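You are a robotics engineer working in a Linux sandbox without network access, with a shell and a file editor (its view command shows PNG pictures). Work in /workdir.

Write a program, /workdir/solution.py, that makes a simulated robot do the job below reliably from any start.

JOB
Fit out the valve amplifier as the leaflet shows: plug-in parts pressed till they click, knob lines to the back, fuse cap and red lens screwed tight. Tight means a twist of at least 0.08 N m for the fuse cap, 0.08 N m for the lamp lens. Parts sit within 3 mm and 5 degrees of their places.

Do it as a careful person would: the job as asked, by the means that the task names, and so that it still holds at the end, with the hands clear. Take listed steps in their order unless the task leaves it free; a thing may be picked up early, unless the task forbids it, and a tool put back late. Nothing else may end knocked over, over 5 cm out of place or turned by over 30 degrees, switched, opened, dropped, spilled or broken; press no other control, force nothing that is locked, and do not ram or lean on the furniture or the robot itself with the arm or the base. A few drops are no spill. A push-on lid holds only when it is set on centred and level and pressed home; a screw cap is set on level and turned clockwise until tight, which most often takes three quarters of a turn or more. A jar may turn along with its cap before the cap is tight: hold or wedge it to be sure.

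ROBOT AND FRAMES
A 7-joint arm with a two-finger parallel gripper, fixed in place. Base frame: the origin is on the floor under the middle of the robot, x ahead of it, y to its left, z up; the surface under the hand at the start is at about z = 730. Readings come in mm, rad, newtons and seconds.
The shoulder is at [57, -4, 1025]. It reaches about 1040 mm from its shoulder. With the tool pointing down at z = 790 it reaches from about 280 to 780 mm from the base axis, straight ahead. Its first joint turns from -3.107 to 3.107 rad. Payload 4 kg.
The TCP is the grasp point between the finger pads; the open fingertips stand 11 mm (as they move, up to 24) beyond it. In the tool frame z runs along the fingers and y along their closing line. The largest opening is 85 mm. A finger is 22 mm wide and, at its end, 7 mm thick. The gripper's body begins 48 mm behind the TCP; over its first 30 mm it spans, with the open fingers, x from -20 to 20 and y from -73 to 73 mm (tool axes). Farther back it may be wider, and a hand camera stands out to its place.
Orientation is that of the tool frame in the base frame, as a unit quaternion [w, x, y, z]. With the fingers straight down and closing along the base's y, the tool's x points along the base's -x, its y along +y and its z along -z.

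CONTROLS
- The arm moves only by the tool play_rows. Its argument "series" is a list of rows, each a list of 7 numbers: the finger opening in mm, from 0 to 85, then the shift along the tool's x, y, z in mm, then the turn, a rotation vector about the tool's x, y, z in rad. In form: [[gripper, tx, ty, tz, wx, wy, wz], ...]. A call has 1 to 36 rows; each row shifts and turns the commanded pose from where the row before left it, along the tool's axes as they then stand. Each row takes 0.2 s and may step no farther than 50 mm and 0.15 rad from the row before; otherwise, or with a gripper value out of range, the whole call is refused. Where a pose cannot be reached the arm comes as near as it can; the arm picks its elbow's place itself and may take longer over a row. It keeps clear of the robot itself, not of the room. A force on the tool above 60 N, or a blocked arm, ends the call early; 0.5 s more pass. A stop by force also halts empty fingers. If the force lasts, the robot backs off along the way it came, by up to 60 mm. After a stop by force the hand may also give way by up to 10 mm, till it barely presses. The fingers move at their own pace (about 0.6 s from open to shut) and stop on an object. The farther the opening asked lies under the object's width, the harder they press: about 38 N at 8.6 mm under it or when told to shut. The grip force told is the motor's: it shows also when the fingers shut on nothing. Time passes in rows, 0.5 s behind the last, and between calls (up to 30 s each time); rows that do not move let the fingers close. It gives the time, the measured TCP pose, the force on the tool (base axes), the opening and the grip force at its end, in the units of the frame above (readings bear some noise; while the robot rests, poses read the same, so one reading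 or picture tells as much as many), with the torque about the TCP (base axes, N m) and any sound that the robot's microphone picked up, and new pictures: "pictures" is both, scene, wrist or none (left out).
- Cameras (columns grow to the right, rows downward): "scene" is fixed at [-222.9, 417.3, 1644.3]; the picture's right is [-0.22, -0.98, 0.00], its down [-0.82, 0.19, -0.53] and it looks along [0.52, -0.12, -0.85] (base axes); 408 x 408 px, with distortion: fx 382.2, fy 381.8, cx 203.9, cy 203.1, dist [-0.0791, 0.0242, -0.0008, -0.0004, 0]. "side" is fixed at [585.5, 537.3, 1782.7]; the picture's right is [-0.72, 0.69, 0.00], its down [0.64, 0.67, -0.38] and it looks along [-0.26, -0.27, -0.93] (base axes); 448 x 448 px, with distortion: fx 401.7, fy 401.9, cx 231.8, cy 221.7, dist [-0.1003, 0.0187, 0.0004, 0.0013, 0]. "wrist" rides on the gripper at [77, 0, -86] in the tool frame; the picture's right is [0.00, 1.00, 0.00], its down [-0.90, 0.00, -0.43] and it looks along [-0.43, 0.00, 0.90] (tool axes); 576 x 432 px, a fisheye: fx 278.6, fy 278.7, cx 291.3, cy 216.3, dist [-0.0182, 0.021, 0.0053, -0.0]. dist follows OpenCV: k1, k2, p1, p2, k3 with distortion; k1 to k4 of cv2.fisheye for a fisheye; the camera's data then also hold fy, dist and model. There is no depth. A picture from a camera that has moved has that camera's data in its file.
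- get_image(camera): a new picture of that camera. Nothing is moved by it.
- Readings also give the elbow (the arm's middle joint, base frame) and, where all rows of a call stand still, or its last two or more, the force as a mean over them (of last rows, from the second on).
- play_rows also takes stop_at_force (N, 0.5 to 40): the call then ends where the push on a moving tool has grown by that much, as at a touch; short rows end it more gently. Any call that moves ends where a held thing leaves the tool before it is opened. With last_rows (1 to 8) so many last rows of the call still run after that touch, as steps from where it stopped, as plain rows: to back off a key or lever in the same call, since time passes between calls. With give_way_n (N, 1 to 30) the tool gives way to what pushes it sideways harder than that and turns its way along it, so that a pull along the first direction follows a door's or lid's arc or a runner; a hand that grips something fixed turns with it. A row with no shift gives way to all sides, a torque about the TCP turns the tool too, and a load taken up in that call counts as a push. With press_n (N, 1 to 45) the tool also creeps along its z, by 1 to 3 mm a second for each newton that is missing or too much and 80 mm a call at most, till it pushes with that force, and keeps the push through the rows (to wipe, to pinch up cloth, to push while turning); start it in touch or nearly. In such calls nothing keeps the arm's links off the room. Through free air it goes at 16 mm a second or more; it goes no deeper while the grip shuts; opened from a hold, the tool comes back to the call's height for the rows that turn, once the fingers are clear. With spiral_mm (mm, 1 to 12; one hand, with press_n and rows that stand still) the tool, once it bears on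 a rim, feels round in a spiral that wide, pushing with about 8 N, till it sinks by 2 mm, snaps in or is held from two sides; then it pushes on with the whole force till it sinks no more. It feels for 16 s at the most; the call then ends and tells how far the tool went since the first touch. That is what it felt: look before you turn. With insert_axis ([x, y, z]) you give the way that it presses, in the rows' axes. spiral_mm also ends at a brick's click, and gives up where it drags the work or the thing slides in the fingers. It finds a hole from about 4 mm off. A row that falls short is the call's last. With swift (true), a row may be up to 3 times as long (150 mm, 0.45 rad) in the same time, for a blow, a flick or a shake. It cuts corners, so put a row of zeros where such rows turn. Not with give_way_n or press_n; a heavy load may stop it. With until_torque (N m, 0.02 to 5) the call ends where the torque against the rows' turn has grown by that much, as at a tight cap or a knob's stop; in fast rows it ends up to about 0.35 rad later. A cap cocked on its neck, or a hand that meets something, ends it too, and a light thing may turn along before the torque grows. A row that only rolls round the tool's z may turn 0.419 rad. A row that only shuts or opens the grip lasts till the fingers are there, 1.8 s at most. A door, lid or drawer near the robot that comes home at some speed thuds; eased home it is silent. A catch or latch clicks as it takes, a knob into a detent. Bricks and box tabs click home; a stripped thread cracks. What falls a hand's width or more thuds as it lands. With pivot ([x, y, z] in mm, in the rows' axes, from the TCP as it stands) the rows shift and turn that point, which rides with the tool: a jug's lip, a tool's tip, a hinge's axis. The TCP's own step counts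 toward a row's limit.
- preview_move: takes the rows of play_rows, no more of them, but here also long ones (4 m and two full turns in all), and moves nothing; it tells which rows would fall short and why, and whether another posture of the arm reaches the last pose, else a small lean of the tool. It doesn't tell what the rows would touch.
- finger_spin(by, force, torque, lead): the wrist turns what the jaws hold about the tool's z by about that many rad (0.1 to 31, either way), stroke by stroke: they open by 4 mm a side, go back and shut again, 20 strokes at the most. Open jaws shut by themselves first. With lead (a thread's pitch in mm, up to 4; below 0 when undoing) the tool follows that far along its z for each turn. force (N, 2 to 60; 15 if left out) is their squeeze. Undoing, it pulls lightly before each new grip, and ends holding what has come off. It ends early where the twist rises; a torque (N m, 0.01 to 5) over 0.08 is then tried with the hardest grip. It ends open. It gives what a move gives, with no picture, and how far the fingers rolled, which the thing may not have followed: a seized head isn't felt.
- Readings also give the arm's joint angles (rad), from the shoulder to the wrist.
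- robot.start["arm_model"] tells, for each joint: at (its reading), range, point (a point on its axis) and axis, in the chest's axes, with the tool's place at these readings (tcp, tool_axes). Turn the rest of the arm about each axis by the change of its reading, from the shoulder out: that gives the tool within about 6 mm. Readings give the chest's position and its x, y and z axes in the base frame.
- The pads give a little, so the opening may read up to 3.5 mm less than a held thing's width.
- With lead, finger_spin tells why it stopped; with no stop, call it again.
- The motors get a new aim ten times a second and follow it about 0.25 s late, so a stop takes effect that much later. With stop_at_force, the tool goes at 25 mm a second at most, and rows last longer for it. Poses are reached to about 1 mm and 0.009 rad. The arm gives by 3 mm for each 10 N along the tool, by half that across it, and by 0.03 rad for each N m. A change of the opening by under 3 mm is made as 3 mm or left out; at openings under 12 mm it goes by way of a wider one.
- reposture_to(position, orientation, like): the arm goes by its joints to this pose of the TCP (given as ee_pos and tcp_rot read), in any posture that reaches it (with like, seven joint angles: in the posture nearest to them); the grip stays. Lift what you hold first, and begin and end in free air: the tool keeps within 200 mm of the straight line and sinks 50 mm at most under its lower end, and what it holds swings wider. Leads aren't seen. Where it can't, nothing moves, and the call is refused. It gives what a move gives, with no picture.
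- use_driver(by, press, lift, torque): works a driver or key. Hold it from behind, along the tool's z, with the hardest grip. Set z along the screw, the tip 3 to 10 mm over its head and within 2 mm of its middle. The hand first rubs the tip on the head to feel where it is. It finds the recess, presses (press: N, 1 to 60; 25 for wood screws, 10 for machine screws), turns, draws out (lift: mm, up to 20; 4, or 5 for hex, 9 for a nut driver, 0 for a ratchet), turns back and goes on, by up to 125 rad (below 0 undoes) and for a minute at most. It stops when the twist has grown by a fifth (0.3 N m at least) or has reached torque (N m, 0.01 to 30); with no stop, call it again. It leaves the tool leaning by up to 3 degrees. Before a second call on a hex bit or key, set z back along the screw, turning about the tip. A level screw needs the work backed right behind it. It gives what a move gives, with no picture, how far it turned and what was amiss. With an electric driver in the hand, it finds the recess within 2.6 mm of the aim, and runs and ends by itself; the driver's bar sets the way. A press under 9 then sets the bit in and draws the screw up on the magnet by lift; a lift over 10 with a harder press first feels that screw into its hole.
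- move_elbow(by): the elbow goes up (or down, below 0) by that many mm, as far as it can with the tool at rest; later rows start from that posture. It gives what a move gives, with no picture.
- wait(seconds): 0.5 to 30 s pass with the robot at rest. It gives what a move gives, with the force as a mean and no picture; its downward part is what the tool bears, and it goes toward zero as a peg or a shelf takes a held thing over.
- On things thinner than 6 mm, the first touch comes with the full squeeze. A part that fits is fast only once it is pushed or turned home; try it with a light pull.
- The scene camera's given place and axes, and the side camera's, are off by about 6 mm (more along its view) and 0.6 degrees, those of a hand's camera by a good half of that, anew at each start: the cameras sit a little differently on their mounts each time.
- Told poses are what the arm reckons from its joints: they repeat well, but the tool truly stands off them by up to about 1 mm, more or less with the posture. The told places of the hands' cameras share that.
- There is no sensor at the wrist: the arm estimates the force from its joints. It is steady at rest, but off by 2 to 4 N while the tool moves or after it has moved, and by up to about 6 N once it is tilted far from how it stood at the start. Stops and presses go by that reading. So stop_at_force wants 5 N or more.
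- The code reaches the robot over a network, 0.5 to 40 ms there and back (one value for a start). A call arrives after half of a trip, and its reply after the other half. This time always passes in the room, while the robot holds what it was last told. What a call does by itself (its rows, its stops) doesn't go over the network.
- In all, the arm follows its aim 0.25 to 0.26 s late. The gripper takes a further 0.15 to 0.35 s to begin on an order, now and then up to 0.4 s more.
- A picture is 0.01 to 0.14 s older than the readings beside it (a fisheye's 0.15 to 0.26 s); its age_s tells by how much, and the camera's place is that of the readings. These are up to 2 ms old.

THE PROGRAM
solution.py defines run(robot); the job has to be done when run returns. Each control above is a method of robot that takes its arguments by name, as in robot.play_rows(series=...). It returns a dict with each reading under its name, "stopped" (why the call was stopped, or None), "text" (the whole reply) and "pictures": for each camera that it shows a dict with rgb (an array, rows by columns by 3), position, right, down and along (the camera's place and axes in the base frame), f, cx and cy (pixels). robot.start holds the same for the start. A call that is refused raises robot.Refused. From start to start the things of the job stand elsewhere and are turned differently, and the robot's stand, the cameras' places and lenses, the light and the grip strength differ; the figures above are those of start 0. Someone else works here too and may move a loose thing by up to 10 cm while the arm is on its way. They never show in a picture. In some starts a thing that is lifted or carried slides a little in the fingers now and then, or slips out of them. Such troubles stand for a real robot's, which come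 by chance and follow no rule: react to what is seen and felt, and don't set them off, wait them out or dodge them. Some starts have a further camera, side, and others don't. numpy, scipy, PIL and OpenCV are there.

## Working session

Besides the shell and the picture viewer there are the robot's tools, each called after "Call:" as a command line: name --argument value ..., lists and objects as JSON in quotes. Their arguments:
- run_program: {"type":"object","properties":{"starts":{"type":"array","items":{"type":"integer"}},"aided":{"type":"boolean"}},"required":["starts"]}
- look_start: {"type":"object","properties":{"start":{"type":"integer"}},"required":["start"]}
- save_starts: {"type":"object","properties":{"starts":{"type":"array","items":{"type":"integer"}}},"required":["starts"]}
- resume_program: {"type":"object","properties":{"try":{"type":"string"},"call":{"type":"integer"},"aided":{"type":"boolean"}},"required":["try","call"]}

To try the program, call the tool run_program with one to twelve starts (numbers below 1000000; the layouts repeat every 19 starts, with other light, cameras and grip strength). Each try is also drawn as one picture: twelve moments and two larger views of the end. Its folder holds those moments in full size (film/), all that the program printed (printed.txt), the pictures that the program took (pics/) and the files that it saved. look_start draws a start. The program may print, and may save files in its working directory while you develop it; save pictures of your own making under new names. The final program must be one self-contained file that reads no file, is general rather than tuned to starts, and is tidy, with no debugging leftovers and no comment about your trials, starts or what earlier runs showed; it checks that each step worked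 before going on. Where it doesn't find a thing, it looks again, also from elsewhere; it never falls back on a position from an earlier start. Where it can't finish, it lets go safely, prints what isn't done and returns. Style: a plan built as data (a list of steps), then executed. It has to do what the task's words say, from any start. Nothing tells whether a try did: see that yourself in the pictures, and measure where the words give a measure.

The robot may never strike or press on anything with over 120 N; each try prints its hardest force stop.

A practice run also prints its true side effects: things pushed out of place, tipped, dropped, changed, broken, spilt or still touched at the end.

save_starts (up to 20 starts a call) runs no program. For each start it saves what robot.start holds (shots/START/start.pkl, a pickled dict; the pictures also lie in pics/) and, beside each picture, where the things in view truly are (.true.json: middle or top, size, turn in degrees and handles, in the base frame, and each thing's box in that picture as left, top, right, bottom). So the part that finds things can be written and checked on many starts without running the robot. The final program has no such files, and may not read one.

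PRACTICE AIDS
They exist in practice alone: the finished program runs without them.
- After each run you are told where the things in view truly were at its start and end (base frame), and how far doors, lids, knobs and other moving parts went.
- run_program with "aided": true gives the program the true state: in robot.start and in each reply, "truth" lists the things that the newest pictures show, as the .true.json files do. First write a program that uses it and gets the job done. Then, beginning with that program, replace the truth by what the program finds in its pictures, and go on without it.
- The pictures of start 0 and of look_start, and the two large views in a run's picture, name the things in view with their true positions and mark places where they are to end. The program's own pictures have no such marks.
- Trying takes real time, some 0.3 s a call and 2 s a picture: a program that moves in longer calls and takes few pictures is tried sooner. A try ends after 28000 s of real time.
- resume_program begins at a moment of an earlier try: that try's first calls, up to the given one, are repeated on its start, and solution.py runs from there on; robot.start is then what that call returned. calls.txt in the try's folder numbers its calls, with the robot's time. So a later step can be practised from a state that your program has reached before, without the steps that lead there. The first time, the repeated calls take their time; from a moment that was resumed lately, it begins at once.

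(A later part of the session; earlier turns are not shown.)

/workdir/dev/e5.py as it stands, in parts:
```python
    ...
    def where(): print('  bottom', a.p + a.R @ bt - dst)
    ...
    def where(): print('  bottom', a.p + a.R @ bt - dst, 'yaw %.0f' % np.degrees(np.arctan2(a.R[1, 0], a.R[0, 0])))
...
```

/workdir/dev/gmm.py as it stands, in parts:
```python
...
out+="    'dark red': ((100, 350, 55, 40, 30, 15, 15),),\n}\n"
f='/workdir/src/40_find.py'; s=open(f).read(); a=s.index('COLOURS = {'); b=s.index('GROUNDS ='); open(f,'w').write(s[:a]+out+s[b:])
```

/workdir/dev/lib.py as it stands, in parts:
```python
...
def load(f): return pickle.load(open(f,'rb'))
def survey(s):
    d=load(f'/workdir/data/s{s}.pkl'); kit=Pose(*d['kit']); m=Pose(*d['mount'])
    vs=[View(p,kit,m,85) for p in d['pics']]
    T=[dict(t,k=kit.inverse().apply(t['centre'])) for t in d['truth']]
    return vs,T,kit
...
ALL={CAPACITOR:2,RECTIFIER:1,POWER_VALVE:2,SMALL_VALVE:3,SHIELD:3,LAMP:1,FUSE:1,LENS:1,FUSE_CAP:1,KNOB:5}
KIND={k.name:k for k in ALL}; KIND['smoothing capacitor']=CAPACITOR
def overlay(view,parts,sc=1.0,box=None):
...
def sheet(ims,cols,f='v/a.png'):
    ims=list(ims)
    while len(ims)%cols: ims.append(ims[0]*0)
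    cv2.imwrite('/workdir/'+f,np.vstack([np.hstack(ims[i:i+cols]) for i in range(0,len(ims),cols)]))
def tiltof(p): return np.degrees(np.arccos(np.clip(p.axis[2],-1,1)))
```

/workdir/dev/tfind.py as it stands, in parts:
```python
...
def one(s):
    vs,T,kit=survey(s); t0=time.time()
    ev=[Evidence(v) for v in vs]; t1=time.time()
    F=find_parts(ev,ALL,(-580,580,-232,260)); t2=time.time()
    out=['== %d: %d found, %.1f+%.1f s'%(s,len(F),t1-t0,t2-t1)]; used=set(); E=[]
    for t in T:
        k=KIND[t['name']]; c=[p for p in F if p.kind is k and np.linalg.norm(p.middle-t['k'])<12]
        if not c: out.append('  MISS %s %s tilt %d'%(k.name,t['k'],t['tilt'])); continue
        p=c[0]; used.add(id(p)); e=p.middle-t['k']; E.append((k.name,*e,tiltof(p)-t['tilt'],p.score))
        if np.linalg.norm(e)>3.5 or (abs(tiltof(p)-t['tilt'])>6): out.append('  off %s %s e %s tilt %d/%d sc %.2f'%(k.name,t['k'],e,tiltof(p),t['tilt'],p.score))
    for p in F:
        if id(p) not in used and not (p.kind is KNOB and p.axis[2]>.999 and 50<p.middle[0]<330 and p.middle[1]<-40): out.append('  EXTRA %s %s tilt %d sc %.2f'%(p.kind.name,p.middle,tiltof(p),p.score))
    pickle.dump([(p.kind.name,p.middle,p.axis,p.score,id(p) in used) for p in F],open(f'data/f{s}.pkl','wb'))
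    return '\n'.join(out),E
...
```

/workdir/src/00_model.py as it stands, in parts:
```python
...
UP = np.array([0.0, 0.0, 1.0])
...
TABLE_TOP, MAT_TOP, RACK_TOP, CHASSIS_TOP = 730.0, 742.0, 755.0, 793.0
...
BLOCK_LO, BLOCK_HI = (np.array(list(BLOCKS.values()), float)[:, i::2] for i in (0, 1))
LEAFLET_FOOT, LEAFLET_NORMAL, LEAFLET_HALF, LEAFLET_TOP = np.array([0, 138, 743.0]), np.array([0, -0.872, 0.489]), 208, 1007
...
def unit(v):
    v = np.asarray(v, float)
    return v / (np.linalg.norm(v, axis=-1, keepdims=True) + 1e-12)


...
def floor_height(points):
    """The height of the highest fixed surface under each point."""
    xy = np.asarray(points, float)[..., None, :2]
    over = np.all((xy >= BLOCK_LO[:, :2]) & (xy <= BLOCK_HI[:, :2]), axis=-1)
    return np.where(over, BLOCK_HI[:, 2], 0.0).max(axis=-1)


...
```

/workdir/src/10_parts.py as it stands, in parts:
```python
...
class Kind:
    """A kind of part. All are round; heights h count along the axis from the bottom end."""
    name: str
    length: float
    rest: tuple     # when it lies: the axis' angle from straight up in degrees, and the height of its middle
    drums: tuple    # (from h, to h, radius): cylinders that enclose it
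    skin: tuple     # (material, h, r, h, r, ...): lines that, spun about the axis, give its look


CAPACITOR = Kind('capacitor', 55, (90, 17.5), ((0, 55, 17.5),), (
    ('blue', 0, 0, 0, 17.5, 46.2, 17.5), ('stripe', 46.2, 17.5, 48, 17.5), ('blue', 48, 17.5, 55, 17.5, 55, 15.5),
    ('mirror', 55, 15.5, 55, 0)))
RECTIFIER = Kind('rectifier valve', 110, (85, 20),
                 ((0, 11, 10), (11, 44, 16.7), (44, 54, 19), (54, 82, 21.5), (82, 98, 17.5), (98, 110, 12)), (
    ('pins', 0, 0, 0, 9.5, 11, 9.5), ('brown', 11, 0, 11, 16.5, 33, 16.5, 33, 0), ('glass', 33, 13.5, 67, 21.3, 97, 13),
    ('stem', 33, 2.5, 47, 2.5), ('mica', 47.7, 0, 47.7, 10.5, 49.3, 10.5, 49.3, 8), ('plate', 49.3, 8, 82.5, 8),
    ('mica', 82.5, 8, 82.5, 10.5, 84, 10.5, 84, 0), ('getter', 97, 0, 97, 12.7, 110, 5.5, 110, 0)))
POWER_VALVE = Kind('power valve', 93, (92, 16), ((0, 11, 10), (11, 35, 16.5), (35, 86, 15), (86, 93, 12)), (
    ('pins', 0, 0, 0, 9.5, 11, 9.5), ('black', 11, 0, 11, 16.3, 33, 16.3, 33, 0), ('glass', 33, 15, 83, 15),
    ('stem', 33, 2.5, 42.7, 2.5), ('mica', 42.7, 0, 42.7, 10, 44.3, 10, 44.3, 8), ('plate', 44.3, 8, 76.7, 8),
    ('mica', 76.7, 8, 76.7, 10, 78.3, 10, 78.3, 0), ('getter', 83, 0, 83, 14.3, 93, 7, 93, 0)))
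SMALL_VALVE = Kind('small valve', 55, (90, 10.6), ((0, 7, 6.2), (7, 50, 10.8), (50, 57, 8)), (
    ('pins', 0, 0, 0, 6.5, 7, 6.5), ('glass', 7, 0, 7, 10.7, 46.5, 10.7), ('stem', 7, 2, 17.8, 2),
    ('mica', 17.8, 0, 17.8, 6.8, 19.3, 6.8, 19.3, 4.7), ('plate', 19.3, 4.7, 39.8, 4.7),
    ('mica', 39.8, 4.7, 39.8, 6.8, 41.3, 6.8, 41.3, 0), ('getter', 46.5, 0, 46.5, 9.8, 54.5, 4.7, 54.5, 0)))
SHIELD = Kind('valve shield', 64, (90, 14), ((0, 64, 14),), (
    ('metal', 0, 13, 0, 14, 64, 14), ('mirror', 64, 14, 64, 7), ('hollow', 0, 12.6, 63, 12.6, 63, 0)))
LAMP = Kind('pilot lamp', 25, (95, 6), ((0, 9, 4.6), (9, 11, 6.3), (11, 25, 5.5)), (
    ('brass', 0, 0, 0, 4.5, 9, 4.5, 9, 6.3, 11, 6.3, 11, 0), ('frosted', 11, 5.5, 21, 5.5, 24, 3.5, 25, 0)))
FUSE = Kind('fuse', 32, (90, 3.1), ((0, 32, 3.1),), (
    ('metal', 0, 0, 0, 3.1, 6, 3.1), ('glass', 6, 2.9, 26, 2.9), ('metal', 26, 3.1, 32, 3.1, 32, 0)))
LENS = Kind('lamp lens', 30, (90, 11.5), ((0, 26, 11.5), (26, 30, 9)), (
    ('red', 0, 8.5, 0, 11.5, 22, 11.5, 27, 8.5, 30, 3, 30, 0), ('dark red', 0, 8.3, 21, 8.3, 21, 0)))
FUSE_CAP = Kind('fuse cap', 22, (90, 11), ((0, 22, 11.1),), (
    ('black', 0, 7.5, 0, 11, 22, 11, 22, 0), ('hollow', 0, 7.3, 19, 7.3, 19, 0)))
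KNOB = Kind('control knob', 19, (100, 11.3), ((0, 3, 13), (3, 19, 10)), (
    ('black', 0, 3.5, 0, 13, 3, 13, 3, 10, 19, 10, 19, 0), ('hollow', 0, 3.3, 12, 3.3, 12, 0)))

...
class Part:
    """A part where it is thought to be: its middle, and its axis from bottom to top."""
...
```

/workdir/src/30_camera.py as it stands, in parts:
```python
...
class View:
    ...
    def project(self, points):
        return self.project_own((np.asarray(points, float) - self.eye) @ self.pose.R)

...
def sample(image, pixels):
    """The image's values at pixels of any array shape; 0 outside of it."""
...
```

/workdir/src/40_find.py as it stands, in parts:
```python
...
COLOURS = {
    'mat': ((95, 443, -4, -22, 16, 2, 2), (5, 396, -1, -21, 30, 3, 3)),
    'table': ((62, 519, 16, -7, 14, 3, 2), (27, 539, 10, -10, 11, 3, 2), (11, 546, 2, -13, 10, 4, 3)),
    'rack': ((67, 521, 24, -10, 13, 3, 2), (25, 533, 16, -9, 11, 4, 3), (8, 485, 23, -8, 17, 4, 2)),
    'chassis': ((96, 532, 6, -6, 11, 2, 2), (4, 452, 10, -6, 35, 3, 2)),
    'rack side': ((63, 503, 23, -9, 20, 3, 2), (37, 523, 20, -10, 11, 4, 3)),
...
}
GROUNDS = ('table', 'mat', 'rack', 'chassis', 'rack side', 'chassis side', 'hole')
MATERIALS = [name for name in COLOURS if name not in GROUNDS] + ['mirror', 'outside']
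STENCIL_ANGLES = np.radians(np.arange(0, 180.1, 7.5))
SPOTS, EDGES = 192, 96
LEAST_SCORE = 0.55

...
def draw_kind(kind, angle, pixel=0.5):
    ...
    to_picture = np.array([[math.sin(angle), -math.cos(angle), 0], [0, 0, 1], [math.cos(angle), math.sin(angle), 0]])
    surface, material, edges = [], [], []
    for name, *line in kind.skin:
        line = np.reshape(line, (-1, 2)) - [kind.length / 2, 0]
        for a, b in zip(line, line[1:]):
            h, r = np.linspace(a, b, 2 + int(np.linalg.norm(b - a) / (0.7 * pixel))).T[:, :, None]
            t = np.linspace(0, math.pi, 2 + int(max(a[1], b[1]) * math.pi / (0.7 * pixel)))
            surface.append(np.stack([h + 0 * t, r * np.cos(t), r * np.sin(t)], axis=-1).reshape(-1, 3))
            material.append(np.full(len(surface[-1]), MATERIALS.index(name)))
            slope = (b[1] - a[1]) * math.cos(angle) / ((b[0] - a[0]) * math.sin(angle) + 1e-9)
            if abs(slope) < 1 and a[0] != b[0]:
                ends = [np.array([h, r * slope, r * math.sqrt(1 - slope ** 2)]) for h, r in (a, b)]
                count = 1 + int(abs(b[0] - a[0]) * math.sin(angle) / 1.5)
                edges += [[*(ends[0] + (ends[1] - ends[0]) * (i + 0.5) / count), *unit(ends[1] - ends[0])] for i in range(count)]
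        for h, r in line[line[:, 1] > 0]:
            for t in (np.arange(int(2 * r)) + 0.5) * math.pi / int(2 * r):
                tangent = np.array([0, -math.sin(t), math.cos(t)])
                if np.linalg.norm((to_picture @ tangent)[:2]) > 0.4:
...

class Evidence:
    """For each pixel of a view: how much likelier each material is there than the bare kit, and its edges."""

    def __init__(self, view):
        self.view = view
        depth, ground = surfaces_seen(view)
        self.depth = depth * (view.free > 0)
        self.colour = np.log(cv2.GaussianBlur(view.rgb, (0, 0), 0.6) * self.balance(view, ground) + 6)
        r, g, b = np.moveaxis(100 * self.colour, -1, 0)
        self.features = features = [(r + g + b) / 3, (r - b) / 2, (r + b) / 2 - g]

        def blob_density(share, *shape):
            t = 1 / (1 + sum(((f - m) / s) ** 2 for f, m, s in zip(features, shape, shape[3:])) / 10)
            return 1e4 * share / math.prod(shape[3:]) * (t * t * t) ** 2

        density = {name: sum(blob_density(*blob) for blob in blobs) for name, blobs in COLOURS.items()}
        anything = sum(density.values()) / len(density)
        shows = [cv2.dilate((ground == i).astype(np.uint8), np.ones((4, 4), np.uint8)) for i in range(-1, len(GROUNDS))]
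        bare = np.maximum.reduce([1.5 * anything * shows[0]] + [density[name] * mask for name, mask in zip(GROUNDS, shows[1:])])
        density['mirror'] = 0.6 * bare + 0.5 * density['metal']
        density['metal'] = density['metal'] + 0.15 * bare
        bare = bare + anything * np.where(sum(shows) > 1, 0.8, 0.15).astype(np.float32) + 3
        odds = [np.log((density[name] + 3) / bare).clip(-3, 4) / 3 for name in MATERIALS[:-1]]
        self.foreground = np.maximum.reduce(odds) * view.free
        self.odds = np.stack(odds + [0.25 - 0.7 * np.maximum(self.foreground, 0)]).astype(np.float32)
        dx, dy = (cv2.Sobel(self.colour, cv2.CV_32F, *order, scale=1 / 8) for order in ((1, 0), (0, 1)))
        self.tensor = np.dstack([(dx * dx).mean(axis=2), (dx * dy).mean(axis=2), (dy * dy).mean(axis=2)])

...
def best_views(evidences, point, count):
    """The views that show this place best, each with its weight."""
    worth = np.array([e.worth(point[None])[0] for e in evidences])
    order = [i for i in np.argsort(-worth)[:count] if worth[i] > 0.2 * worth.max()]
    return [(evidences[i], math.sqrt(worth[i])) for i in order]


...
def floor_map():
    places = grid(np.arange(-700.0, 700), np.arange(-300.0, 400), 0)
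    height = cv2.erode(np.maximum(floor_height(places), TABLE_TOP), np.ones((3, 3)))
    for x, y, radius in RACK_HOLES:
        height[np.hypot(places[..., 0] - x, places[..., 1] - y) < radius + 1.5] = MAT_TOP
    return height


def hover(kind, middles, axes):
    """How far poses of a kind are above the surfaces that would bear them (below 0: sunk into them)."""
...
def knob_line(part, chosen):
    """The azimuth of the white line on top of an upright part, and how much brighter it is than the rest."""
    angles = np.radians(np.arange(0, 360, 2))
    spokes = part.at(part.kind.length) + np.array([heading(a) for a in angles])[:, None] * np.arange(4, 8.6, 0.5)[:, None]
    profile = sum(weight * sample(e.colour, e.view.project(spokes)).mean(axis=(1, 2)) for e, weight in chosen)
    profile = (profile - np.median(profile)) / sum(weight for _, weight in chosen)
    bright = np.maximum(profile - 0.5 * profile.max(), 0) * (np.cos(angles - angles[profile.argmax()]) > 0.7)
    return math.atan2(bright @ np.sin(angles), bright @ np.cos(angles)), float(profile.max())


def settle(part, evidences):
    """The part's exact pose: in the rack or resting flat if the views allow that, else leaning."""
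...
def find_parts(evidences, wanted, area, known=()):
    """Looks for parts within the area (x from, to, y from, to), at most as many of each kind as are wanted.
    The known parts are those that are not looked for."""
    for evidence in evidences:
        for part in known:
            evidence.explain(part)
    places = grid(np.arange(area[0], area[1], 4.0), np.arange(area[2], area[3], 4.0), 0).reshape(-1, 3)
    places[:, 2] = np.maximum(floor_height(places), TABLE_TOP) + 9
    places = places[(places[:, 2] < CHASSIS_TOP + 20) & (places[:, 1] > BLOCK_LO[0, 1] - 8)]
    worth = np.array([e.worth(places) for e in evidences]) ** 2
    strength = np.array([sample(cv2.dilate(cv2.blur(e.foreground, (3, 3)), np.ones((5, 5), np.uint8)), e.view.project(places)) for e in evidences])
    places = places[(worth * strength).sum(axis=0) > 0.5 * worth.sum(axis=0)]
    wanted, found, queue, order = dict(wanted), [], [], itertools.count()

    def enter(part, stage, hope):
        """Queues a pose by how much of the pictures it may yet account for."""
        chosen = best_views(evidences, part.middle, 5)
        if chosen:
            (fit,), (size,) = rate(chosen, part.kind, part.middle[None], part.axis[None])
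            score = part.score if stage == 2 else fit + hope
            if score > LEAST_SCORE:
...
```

View /workdir/v/a.png

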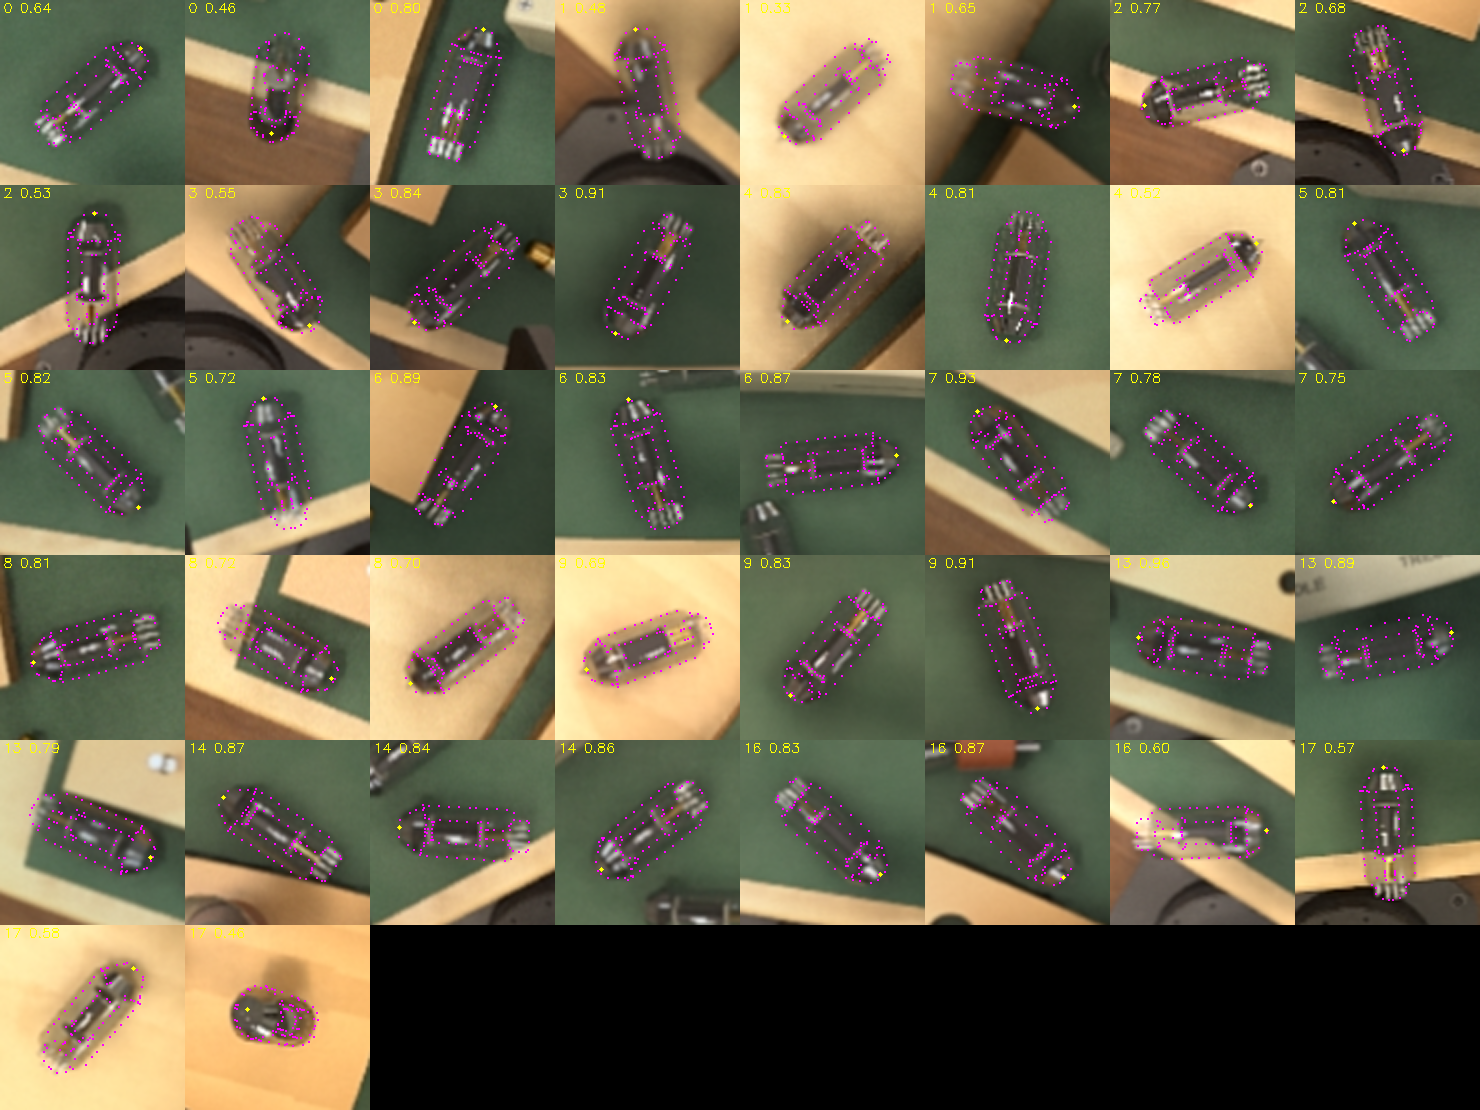

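```bash
cd /workdir && export OMP_NUM_THREADS=1 && python - <<'E'
f='/workdir/src/40_find.py'; s=open(f).read()
a=s.index("        r, g, b = np.moveaxis(100 * self.colour"); b=s.index("        density['mirror']")
s=s[:a]+'''        r, g, b = np.moveaxis(100 * self.colour, -1, 0)
        self.features = features = np.stack([(r + g + b) / 3, (r - b) / 2, (r + b) / 2 - g])
        density = {name: blob_density(features, blobs) for name, blobs in COLOURS.items()}
        anything = sum(density.values()) / len(density)
        for i, name in enumerate(GROUNDS[:4]):
            here = (ground == i) * view.free
            if here.sum() > 500:
                for _ in range(2):
                    share = density[name] / (density[name] + 3 * anything + 100)
                    density[name] = blob_density(features - local_mean(features, here * share), PLAIN_GROUND)
        shows = [cv2.dilate((ground == i).astype(np.uint8), np.ones((4, 4), np.uint8)) for i in range(-1, len(GROUNDS))]
        bare = np.maximum.reduce([1.5 * anything * shows[0]] + [density[name] * mask for name, mask in zip(GROUNDS, shows[1:])])
'''+s[b:]
s=s.replace('''class Evidence:''','''def blob_density(features, blobs):
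    total = 0
    for share, *shape in blobs:
        t = 1 / (1 + sum(((f - m) / s) ** 2 for f, m, s in zip(features, shape, shape[3:])) / 10)
        total = total + 1e4 * share / math.prod(shape[3:]) * (t * t * t) ** 2
    return total


def local_mean(images, weight):
    """The images' weighted means over some 40 pixels around each pixel."""
    def spread(image):
        small = cv2.resize(image, None, fx=1 / 8, fy=1 / 8, interpolation=cv2.INTER_AREA)
        return cv2.GaussianBlur(small, (0, 0), 2.2) + 0.002 * small.mean()
    total = spread(weight) + 1e-12
    return np.stack([cv2.resize(spread(image * weight) / total, weight.shape[::-1]) for image in images])


class Evidence:''')
s=s.replace("GROUNDS = (","PLAIN_GROUND = ((75, 0, 0, 0, 4, 1.5, 1.5), (21, -6, 0, 0, 11, 2.2, 2), (4, -35, 1, 0, 25, 3, 3))\nGROUNDS = (",1)
s=s.replace("LEAST_SCORE = 0.55","LEAST_SCORE = 0.45")
open(f,'w').write(s)
f='/workdir/dev/tfind.py'; s=open(f).read()
s=s.replace("find_parts(ev,ALL,","find_parts(ev,{k:n+1 for k,n in ALL.items()},")
s=s.replace("out.append('  EXTRA %s %s tilt %d sc %.2f'%(p.kind.name,p.middle,tiltof(p),p.score))","out[0]+=' | X %s %d,%d,%d %.2f'%(p.kind.name[:7],*p.middle,p.score)")
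open(f,'w').write(s)
E
python dev/label.py; time python dev/tfind.py
```

```text
capacitor 28 score [1.03 1.19 1.22 1.36] d [1.19 1.73 2.17]
rectifier valve 14 score [0.54 0.6  0.7  1.  ] d [1.32 2.33 2.45]
power valve 28 score [0.64 0.7  0.85 1.05] d [1.02 1.96 3.04]
small valve 42 score [0.46 0.67 0.84 0.96] d [1.15 1.77 3.18]
valve shield 42 score [0.64 1.06 1.2  1.45] d [0.92 1.54 2.05]
pilot lamp 14 score [0.53 0.78 1.07 1.14] d [1.16 1.64 1.8 ]
fuse 14 score [0.14 0.21 0.24 0.42] d [1.08 1.65 2.24]
lamp lens 14 score [1.02 1.09 1.12 1.23] d [1.01 2.08 2.18]
fuse cap 14 score [1.13 1.15 1.19 1.27] d [0.89 1.57 1.79]
control knob 30 score [0.91 1.08 1.1  1.25] d [1.16 1.83 2.31]
== 0: 19 found, 3.0+23.3 s
  MISS small valve [-173.15 -211.49  748.98] tilt 121
== 1: 20 found, 2.8+25.3 s
== 2: 21 found, 3.0+21.2 s | X valve s -219,254,776 0.63
  off lamp lens [ 372.69 -158.37  753.07] e [ 4.06 -0.23  0.43] tilt 90/89 sc 1.16
== 3: 20 found, 2.9+22.8 s
== 4: 21 found, 2.9+24.9 s | X valve s -199,220,756 0.49
== 5: 19 found, 2.9+23.7 s
  MISS valve shield [229.63  -5.63 773.86] tilt 0
== 6: 20 found, 2.4+20.0 s
== 7: 21 found, 2.4+22.0 s | X valve s -202,222,760 0.47
== 8: 21 found, 2.6+19.7 s | X fuse ca 284,-71,753 1.17 | X valve s -220,256,775 0.66
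== 9: 21 found, 2.7+20.6 s | X valve s 200,163,763 0.59 | X valve s -206,256,762 0.54
  MISS valve shield [285.43  -5.55 774.67] tilt 0
== 13: 21 found, 2.8+21.7 s | X valve s -220,254,777 0.70
== 14: 21 found, 2.7+20.7 s | X valve s -205,241,759 0.53
== 16: 19 found, 2.8+24.8 s
  MISS valve shield [231.07  -5.6  774.4 ] tilt 0
== 17: 21 found, 2.8+20.9 s | X valve s -205,252,759 0.59
capacitor 28 med|e| [0.61 0.64 0.65 0.  ] score 1.11 1.3
rectifier valve 14 med|e| [0.91 0.98 0.19 0.  ] score 0.73 0.85
power valve 28 med|e| [0.65 0.61 0.22 0.  ] score 0.82 0.94
small valve 41 med|e| [0.64 0.67 0.45 0.  ] score 0.53 0.89
valve shield 39 med|e| [0.57 0.5  0.17 0.  ] score 0.66 1.27
pilot lamp 14 med|e| [0.52 0.77 0.22 0.  ] score 0.59 1.14
fuse 14 med|e| [0.48 0.88 0.2  0.  ] score 0.53 0.63
lamp lens 14 med|e| [0.54 0.68 0.36 0.  ] score 1.09 1.19
fuse cap 14 med|e| [0.56 0.61 0.2  0.  ] score 1.03 1.25
control knob 30 med|e| [0.69 0.63 0.35 0.  ] score 1.15 1.39
real	2m57.880s
user	5m42.414s
sys	0m6.902s
```

```bash
cd /workdir && export OMP_NUM_THREADS=1 && python - <<'E'
f='/workdir/src/40_find.py'; s=open(f).read()
s=s.replace("""            material.append(np.full(len(surface[-1]), MATERIALS.index(name)))
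""","""            dh, dr = unit(b - a)
            grazing = np.abs(dh * np.cos(t) * math.sin(angle) - dr * math.cos(angle)) + 0 * h < 0.6
            material.append(np.where(grazing & (name == 'metal'), MATERIALS.index('mirror'), MATERIALS.index(name)).ravel())
""")
s=s.replace("        density['metal'] = density['metal'] + 0.15 * bare\n","")
s=s.replace("density['mirror'] = 0.6 * bare + 0.5 * density['metal']","density['mirror'] = 0.6 * bare + 0.7 * density['metal'] + 0.2 * density['glass']")
a=s.index("    places = places[(places[:, 2] < CHASSIS_TOP + 20)"); b=s.index("    wanted, found, queue")
s=s[:a]+'''    behind_leaflet = (np.abs(places[:, 0]) < LEAFLET_HALF + 15) & (places[:, 1] > LEAFLET_FOOT[1] + 25)
    places = places[(places[:, 2] < CHASSIS_TOP + 20) & (places[:, 1] > BLOCK_LO[0, 1] - 8) & ~behind_leaflet]
    marks = [cv2.dilate(cv2.blur(e.foreground, (3, 3)), np.ones((5, 5), np.uint8)) for e in evidences]

    def marked(points, least):
        worth = np.array([e.worth(points) for e in evidences]) ** 2
        strength = np.array([sample(mark, e.view.project(points)) for e, mark in zip(evidences, marks)])
        return (worth * strength).sum(axis=0) > least * worth.sum(axis=0)

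    places = places[marked(places, 0.45) | (marked(places + 54 * UP, 0.7) & marked(places + 40 * UP, 0.3))]
'''+s[b:]
s=s.replace("LEAST_SCORE = 0.45","LEAST_SCORE = 0.4")
open(f,'w').write(s)
f='/workdir/src/10_parts.py'; s=open(f).read()
s=s.replace("('metal', 0, 13, 0, 14, 64, 14), ('mirror', 64, 14, 64, 7),","('metal', 0, 13, 0, 14, 64, 14, 64, 7),").replace("('mirror', 55, 15.5, 55, 0)","('metal', 55, 15.5, 55, 0)")
open(f,'w').write(s)
E
python dev/learn.py && python dev/gmm.py && python dev/label.py; time python dev/tfind.py 0 5 9 16 8 13
```

```text
multiprocessing.pool.RemoteTraceback: 
"""
Traceback (most recent call last):
  File "/workdir/dev/label.py", line 5, in one
    vs,T,kit=survey(s); ev=[Evidence(v) for v in vs]; out=[]
                            ~~~~~~~~^^^
  File "/workdir/src/40_find.py", line 162, in __init__
    density[name] = blob_density(features - local_mean(features, here * share), PLAIN_GROUND)
                                                                                ^^^^^^^^^^^^
NameError: name 'PLAIN_GROUND' is not defined
"""

The above exception was the direct cause of the following exception:

Traceback (most recent call last):
  File "/workdir/dev/label.py", line 18, in <module>
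    with Pool(2) as P: L=dict(P.map(one,STARTS))
                              ~~~~~^^^^^^^^^^^^
NameError: name 'PLAIN_GROUND' is not defined
multiprocessing.pool.RemoteTraceback: 
"""
Traceback (most recent call last):
  File "/workdir/dev/tfind.py", line 6, in one
    ev=[Evidence(v) for v in vs]; t1=time.time()
        ~~~~~~~~^^^
  File "/workdir/src/40_find.py", line 162, in __init__
    density[name] = blob_density(features - local_mean(features, here * share), PLAIN_GROUND)
                                                                                ^^^^^^^^^^^^
NameError: name 'PLAIN_GROUND' is not defined
"""

The above exception was the direct cause of the following exception:

Traceback (most recent call last):
  File "/workdir/dev/tfind.py", line 22, in <module>
    for o,E in P.imap(one,S): print(o); EE+=E
               ~~~~~~^^^^^^^
NameError: name 'PLAIN_GROUND' is not defined

real	0m2.810s
user	0m2.602s
sys	0m0.366s
```

```bash
cd /workdir && export OMP_NUM_THREADS=1 && git init -q 2>/dev/null; printf 'runs\nshots\ndata\nv\npics\nstart0\n' > .gitignore; python - <<'E'
f='/workdir/src/40_find.py'; s=open(f).read()
s=s.replace("MATERIALS = [","PLAIN_GROUND = ((75, 0, 0, 0, 4, 1.5, 1.5), (21, -6, 0, 0, 11, 2.2, 2), (4, -35, 1, 0, 25, 3, 3))  # against its own mean\nMATERIALS = [",1)
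open(f,'w').write(s)
E
python dev/label.py; time python dev/tfind.py 0 5 9 16 8 13; git add -A >/dev/null 2>&1; git -c user.name=a -c user.email=a@b commit -qm finder
```

```text
capacitor 28 score [1.03 1.19 1.22 1.38] d [1.16 1.72 2.18]
rectifier valve 14 score [0.54 0.61 0.7  1.01] d [1.32 2.3  2.68]
power valve 28 score [0.65 0.71 0.85 1.06] d [1.06 2.01 3.03]
small valve 42 score [0.46 0.66 0.84 0.97] d [1.13 1.74 3.18]
valve shield 42 score [0.61 1.06 1.21 1.48] d [0.81 1.57 2.05]
pilot lamp 14 score [0.54 0.79 1.07 1.14] d [1.18 1.66 1.77]
fuse 14 score [0.12 0.2  0.26 0.39] d [1.24 1.76 2.31]
lamp lens 14 score [1.02 1.09 1.13 1.23] d [1.05 2.05 2.21]
fuse cap 14 score [1.12 1.15 1.17 1.26] d [0.9  1.52 1.71]
control knob 30 score [0.88 1.07 1.1  1.23] d [1.18 1.87 2.33]
== 0: 20 found, 3.1+23.9 s | X valve s 201,165,756 0.50
  MISS small valve [-173.15 -211.49  748.98] tilt 121
== 5: 21 found, 3.0+24.7 s | X valve s 200,165,756 0.52
== 9: 22 found, 2.5+23.6 s | X valve s 191,164,762 0.68 | X small v 574,204,755 0.40
== 16: 21 found, 2.4+25.3 s | X valve s 204,165,758 0.47
== 8: 20 found, 2.5+25.2 s | X fuse ca 284,-71,753 1.16
== 13: 21 found, 2.3+24.1 s | X valve s -200,163,756 0.52
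capacitor 12 med|e| [0.45 0.71 0.82 0.  ] score 1.1 1.28
rectifier valve 6 med|e| [0.87 0.91 0.32 0.  ] score 0.79 1.02
power valve 12 med|e| [0.41 0.96 0.15 0.  ] score 0.82 0.95
small valve 17 med|e| [0.54 0.9  0.37 0.  ] score 0.59 0.94
valve shield 18 med|e| [0.77 0.62 0.32 0.  ] score 0.53 1.19
pilot lamp 6 med|e| [0.4  0.67 0.32 0.  ] score 0.76 1.01
fuse 6 med|e| [0.69 0.87 0.32 0.  ] score 0.53 0.71
lamp lens 6 med|e| [0.22 0.77 0.32 0.  ] score 1.09 1.17
fuse cap 6 med|e| [0.47 0.49 0.32 0.  ] score 1.02 1.25
control knob 12 med|e| [0.41 0.82 0.22 0.  ] score 1.13 1.35
real	1m23.713s
user	2m38.241s
sys	0m4.526s
bash: git: command not found
```

```bash
cd /workdir && export OMP_NUM_THREADS=1 && cat > /tmp/a.py <<'E'
exec(open('/workdir/dev/lib.py').read())
ims=[]
def show(s,pt,size,n=3,parts=None):
    vs,T,kit=survey(s); ev=[Evidence(v) for v in vs]; F=[Part(KIND[o[0]],o[1],o[2],o[3]) for o in load(f'data/f{s}.pkl')] if parts is None else parts
    pt=np.array(pt,float); ch=best_views(ev,pt,n)
    for e,w in (ch*3)[:n]: ims.append(overlay(e.view,F,box=(pt,size,250)))
    return ev
show(9,(191,164,762),140); ev=show(8,(284,-71,753),50)
p=Part(KNOB,np.array([284,-71,751.5]),UP); print(knob_line(p,best_views(ev,p.middle,5)),settle(p,ev).score)
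L=load('data/labels.pkl'); p=[Part(SMALL_VALVE,o[1],o[2]) for o in L[0] if o[5]==121][0]
ev=show(0,p.middle,80,parts=[p]); q=settle(p,ev); print(q.middle,tiltof(q),q.score,hover(q.kind,q.middle[None],q.axis[None]),hover(p.kind,p.middle[None],p.axis[None]))
ev=show(5,(229,-5,774),100)
sheet(ims,6)
E
python /tmp/a.py
```

```text
(2.4860736522142575, 0.08619338274002075) 1.0684581113170717
[-173.44 -212.86  750.02] 118.09709082239979 0.41686318890087165 [-0.93] [-3.07]
```

View /workdir/v/a.png

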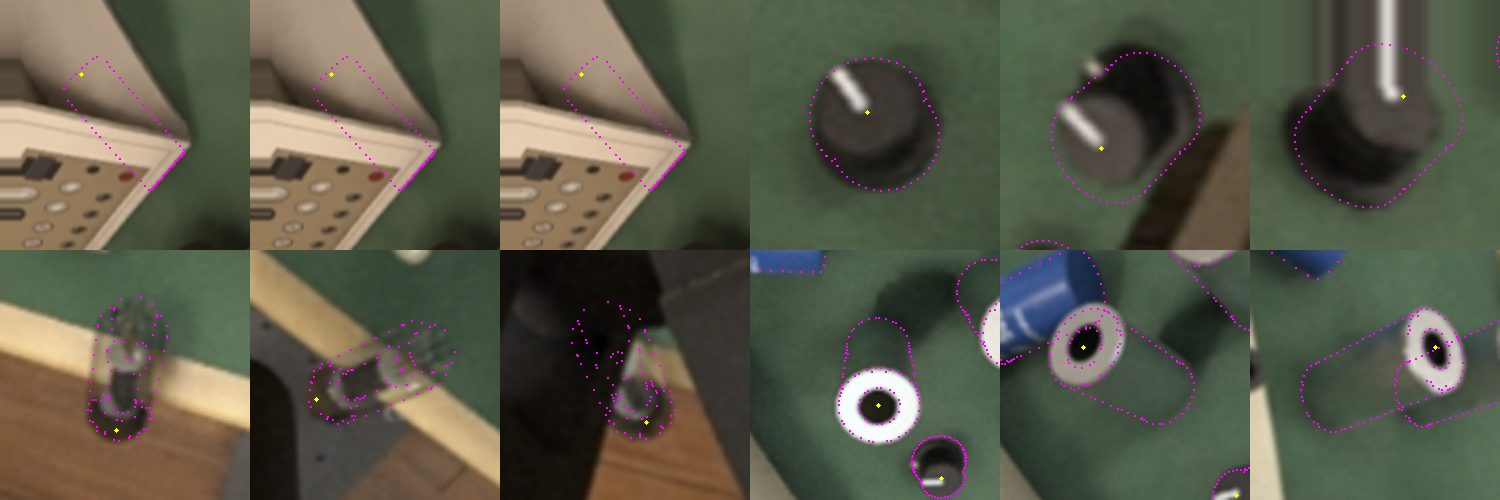

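```bash
cd /workdir && export OMP_NUM_THREADS=1 && python - <<'E'
f='/workdir/src/40_find.py'; s=open(f).read()
s=s.replace("""        bare = np.maximum.reduce([1.5 * anything * shows[0]] + [density[name] * mask for name, mask in zip(GROUNDS, shows[1:])])
""","""        room = (depth > 1000) * view.free
        unknown = np.where(room, 0.6 * anything + 0.3 * blob_density(features - local_mean(features, room), PLAIN_GROUND), 1.5 * anything)
        bare = np.maximum.reduce([unknown * shows[0]] + [density[name] * mask for name, mask in zip(GROUNDS, shows[1:])])
""")
s=s.replace("""    height = cv2.erode(np.maximum(floor_height(places), TABLE_TOP), np.ones((3, 3)))
""","""    height = np.maximum(cv2.erode(floor_height(places), np.ones((3, 3))), TABLE_TOP * (places[..., 1] > BLOCK_LO[0, 1] - 3))
    behind = (np.abs(places[..., 0]) < LEAFLET_HALF - 2) & (places[..., 1] > LEAFLET_FOOT[1] + 2)
    height[behind] = LEAFLET_FOOT[2] - (places[behind, 1] - LEAFLET_FOOT[1] - 2) * LEAFLET_NORMAL[1] / LEAFLET_NORMAL[2]
""")
a=s.index("    profile = sum(weight * sample(e.colour"); b=s.index("    bright = np.maximum(profile")
s=s[:a]+'''    chosen = [(e, weight) for e, weight in chosen if e.worth(spokes).min() > 0]
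    if not chosen:
        return 0.0, 0.0
    profile = sum(weight * sample(e.colour, e.view.project(spokes)).mean(axis=(1, 2)) for e, weight in chosen)
    profile = (profile - np.median(profile)) / sum(weight for _, weight in chosen)
'''+s[b:]
open(f,'w').write(s)
f='/workdir/src/10_parts.py'; s=open(f).read()
s=s.replace("    drums: tuple    # (from h, to h, radius): cylinders that enclose it\n","    drums: tuple    # (from h, to h, radius): cylinders that enclose it\n    grips: tuple    # (from h, to h, radius): where the pads may hold it\n")
s=s.replace("((0, 55, 17.5),), (\n","((0, 55, 17.5),), ((0, 55, 17.5),), (\n")
s=s.replace("(82, 98, 17.5), (98, 110, 12)), (\n","(82, 98, 17.5), (98, 110, 12)),\n                 ((11, 33, 16.5), (63, 71, 21.4)), (\n")
s=s.replace("(35, 86, 15), (86, 93, 12)), (\n","(35, 86, 15), (86, 93, 12)),\n                   ((11, 33, 16.5), (35, 83, 15)), (\n")
s=s.replace("(7, 50, 10.8), (50, 57, 8)), (\n","(7, 50, 10.8), (50, 57, 8)), ((7, 46, 10.7),), (\n")
s=s.replace("((0, 64, 14),), (\n","((0, 64, 14),), ((0, 64, 14),), (\n")
s=s.replace("(11, 25, 5.5)), (\n","(11, 25, 5.5)), ((11, 23, 5.5),), (\n")
s=s.replace("((0, 32, 3.1),), (\n","((0, 32, 3.1),), ((0, 32, 3.1),), (\n")
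s=s.replace("(26, 30, 9)), (\n","(26, 30, 9)), ((0, 22, 11.5),), (\n")
s=s.replace("((0, 22, 11.1),), (\n","((0, 22, 11.1),), ((0, 22, 11),), (\n")
s=s.replace("(3, 19, 10)), (\n","(3, 19, 10)), ((3, 19, 10),), (\n")
open(f,'w').write(s)
E
(python dev/tfind.py > /tmp/tfind.txt 2>&1 &) ; sed -n 1,20p src/10_parts.py; cat dev/e4.py | head -60
```

```text
# ---------------------------------------------------------------- the parts

@dataclass(frozen=True, eq=False)
class Kind:
    """A kind of part. All are round; heights h count along the axis from the bottom end."""
    name: str
    length: float
    rest: tuple     # when it lies: the axis' angle from straight up in degrees, and the height of its middle
    drums: tuple    # (from h, to h, radius): cylinders that enclose it
    grips: tuple    # (from h, to h, radius): where the pads may hold it
    skin: tuple     # (material, h, r, h, r, ...): lines that, spun about the axis, give its look


CAPACITOR = Kind('capacitor', 55, (90, 17.5), ((0, 55, 17.5),), ((0, 55, 17.5),), (
    ('blue', 0, 0, 0, 17.5, 46.2, 17.5), ('stripe', 46.2, 17.5, 48, 17.5), ('blue', 48, 17.5, 55, 17.5, 55, 15.5),
    ('metal', 55, 15.5, 55, 0)))
RECTIFIER = Kind('rectifier valve', 110, (85, 20),
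                 ((0, 11, 10), (11, 44, 16.7), (44, 54, 19), (54, 82, 21.5), (82, 98, 17.5), (98, 110, 12)),
                 ((11, 33, 16.5), (63, 71, 21.4)), (
def ih(a, name, tag, cam='scene'):
    o = a.r.get_image(camera=cam)
    T = [t for t in o.get('truth') or [] if t['name'] == name]
    if not T: print('  IH', tag, 'none'); return
    t = min(T, key=lambda t: np.linalg.norm(np.array(t['centre']) - a.p))
    print('  IH', tag, 'tool', a.R.T @ (np.array(t['centre']) - a.p), 'tilt', t['tilt'], t['centre'], 'gap', a.o['finger_gap'], a.o['gripper_force'], 'F', a.o['wrist_force'], 'q', np.array(a.o['joint angles']))
def job2(a, name, b, ax, e, phi, h, depth, dia, dst, e2, force, spiral=3, clear=14, cart=True):
    robot = a.r
    print('==', name)
    p, R = gpose(b, ax, e, phi, h, depth, dia)
    a.go([a.p[0], a.p[1], max(a.p[2], 950)]); station(a, np.array([*p[:2], 950]), R)
    a.go(p + UP * 35, R, g=min(85, dia + clear)); a.go(p, R, step=8); a.go(p, R); ih(a, name, 'at')
    a.grip(0); a.grip(0); ih(a, name, 'shut')
    bt = a.R.T @ (b - a.p)
    a.go(p + UP * 20, R, step=5); ih(a, name, 'lift'); a.go([*p[:2], 950], R); ih(a, name, 'high')
    d = np.array(dst)
    p2, R2 = gpose(d, UP, e2, phi, h, depth, dia)
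    if cart: a.go(p2 + UP * 100, R2, step=25, ang=0.1)
    else: station(a, p2 + UP * 100, R2)
    ih(a, name, 'over')
    a.go(p2 + UP * 4, R2, step=20); a.go(p2 + UP * 4, R2); ih(a, name, 'low'); a.pic(name + 'A')
    def where(): print('  bottom', a.p + a.R @ bt - dst)
    o = a.take(robot.play_rows(series=[[0, 0, 0, 0, 0, 0, 0]] * 10, press_n=force, spiral_mm=spiral, insert_axis=[float(x) for x in -a.R[2]])); print(brief(o)); where()
    ih(a, name, 'in')
    a.grip(min(85, dia + clear)); a.go(a.p + [0, 0, 90], step=20); tr(a, name, d); a.pic(name + 'B')

def screw(a, name, src, h, depth, dia, dst, yaw):
    robot = a.r
    print('==', name)
    p, R = gpose(src, UP, AZ(0), 0, h, depth, dia)
    a.go([a.p[0], a.p[1], max(a.p[2], 950)]); station(a, np.array([*p[:2], 950]), R)
    a.go(p + UP * 35, R, g=dia + 12); a.go(p, R, step=8); a.go(p, R); a.grip(0); a.grip(0); ih(a, name, 'shut')
    bt = a.R.T @ (src - a.p)
    a.go([*p[:2], 900], R)
    p2, R2 = gpose(dst, UP, AZ(yaw), 0, h, depth, dia)
    a.go(p2 + UP * 50, R2); a.go(p2 + UP * 20, R2, step=20); a.go(p2 + UP * 20, R2)
    def where(): print('  bottom', a.p + a.R @ bt - dst, 'moment', a.o['moment'], 'q7', a.o['joint angles'][6])
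    o = a.go(a.p + [0, 0, -36], step=1, stop_at_force=6); print(brief(o)); where(); ih(a, name, 'touch')
    for i in range(6):
        o = a.take(robot.play_rows(series=[[0, 0, 0, 0, 0, 0, 0.2]] * 12, press_n=6, until_torque=0.15)); print(brief(o)); where(); tr(a, name, dst)
        if o['stopped']: break
        a.grip(dia + 8); a.go(a.p, a.R @ rv([0, 0, -2.4]), ang=0.4); a.grip(0); a.grip(0)
    a.grip(dia + 10); a.go(a.p + [0, 0, 70], step=20); tr(a, name, dst); a.pic(name + 'B')
def run(robot):
    a = Arm(robot)
    ax = AZ(314, 95); b = np.array([390, 408.5, 748]) - 12.5 * ax
    f = math.radians(35)
    # corner A at e=-4.3, h=19
    Th = 19 - 11 * math.sin(f); Te = -4.3 + 11 * math.cos(f)
    job2(a, 'pilot lamp', b, ax, UP, 35, Th + Te * math.cos(f) / math.sin(f) * -1, -Te / math.sin(f), 11, K4(132, -68, 803.5), AZ(180), 15, spiral=2, clear=10)
    screw(a, 'lamp lens', K4(340, -137, 742), 15, 3, 23, K4(132, -68, 803.5), 60)
    job2(a, 'fuse', K4(-325, -143, 742), UP, AZ(90), 0, 28, 2, 6, K4(138, -12, 813), AZ(0), 15, spiral=2)
    screw(a, 'fuse cap', K4(340, -70, 742), 15, 1, 22, K4(138, -12, 813), 60)
```

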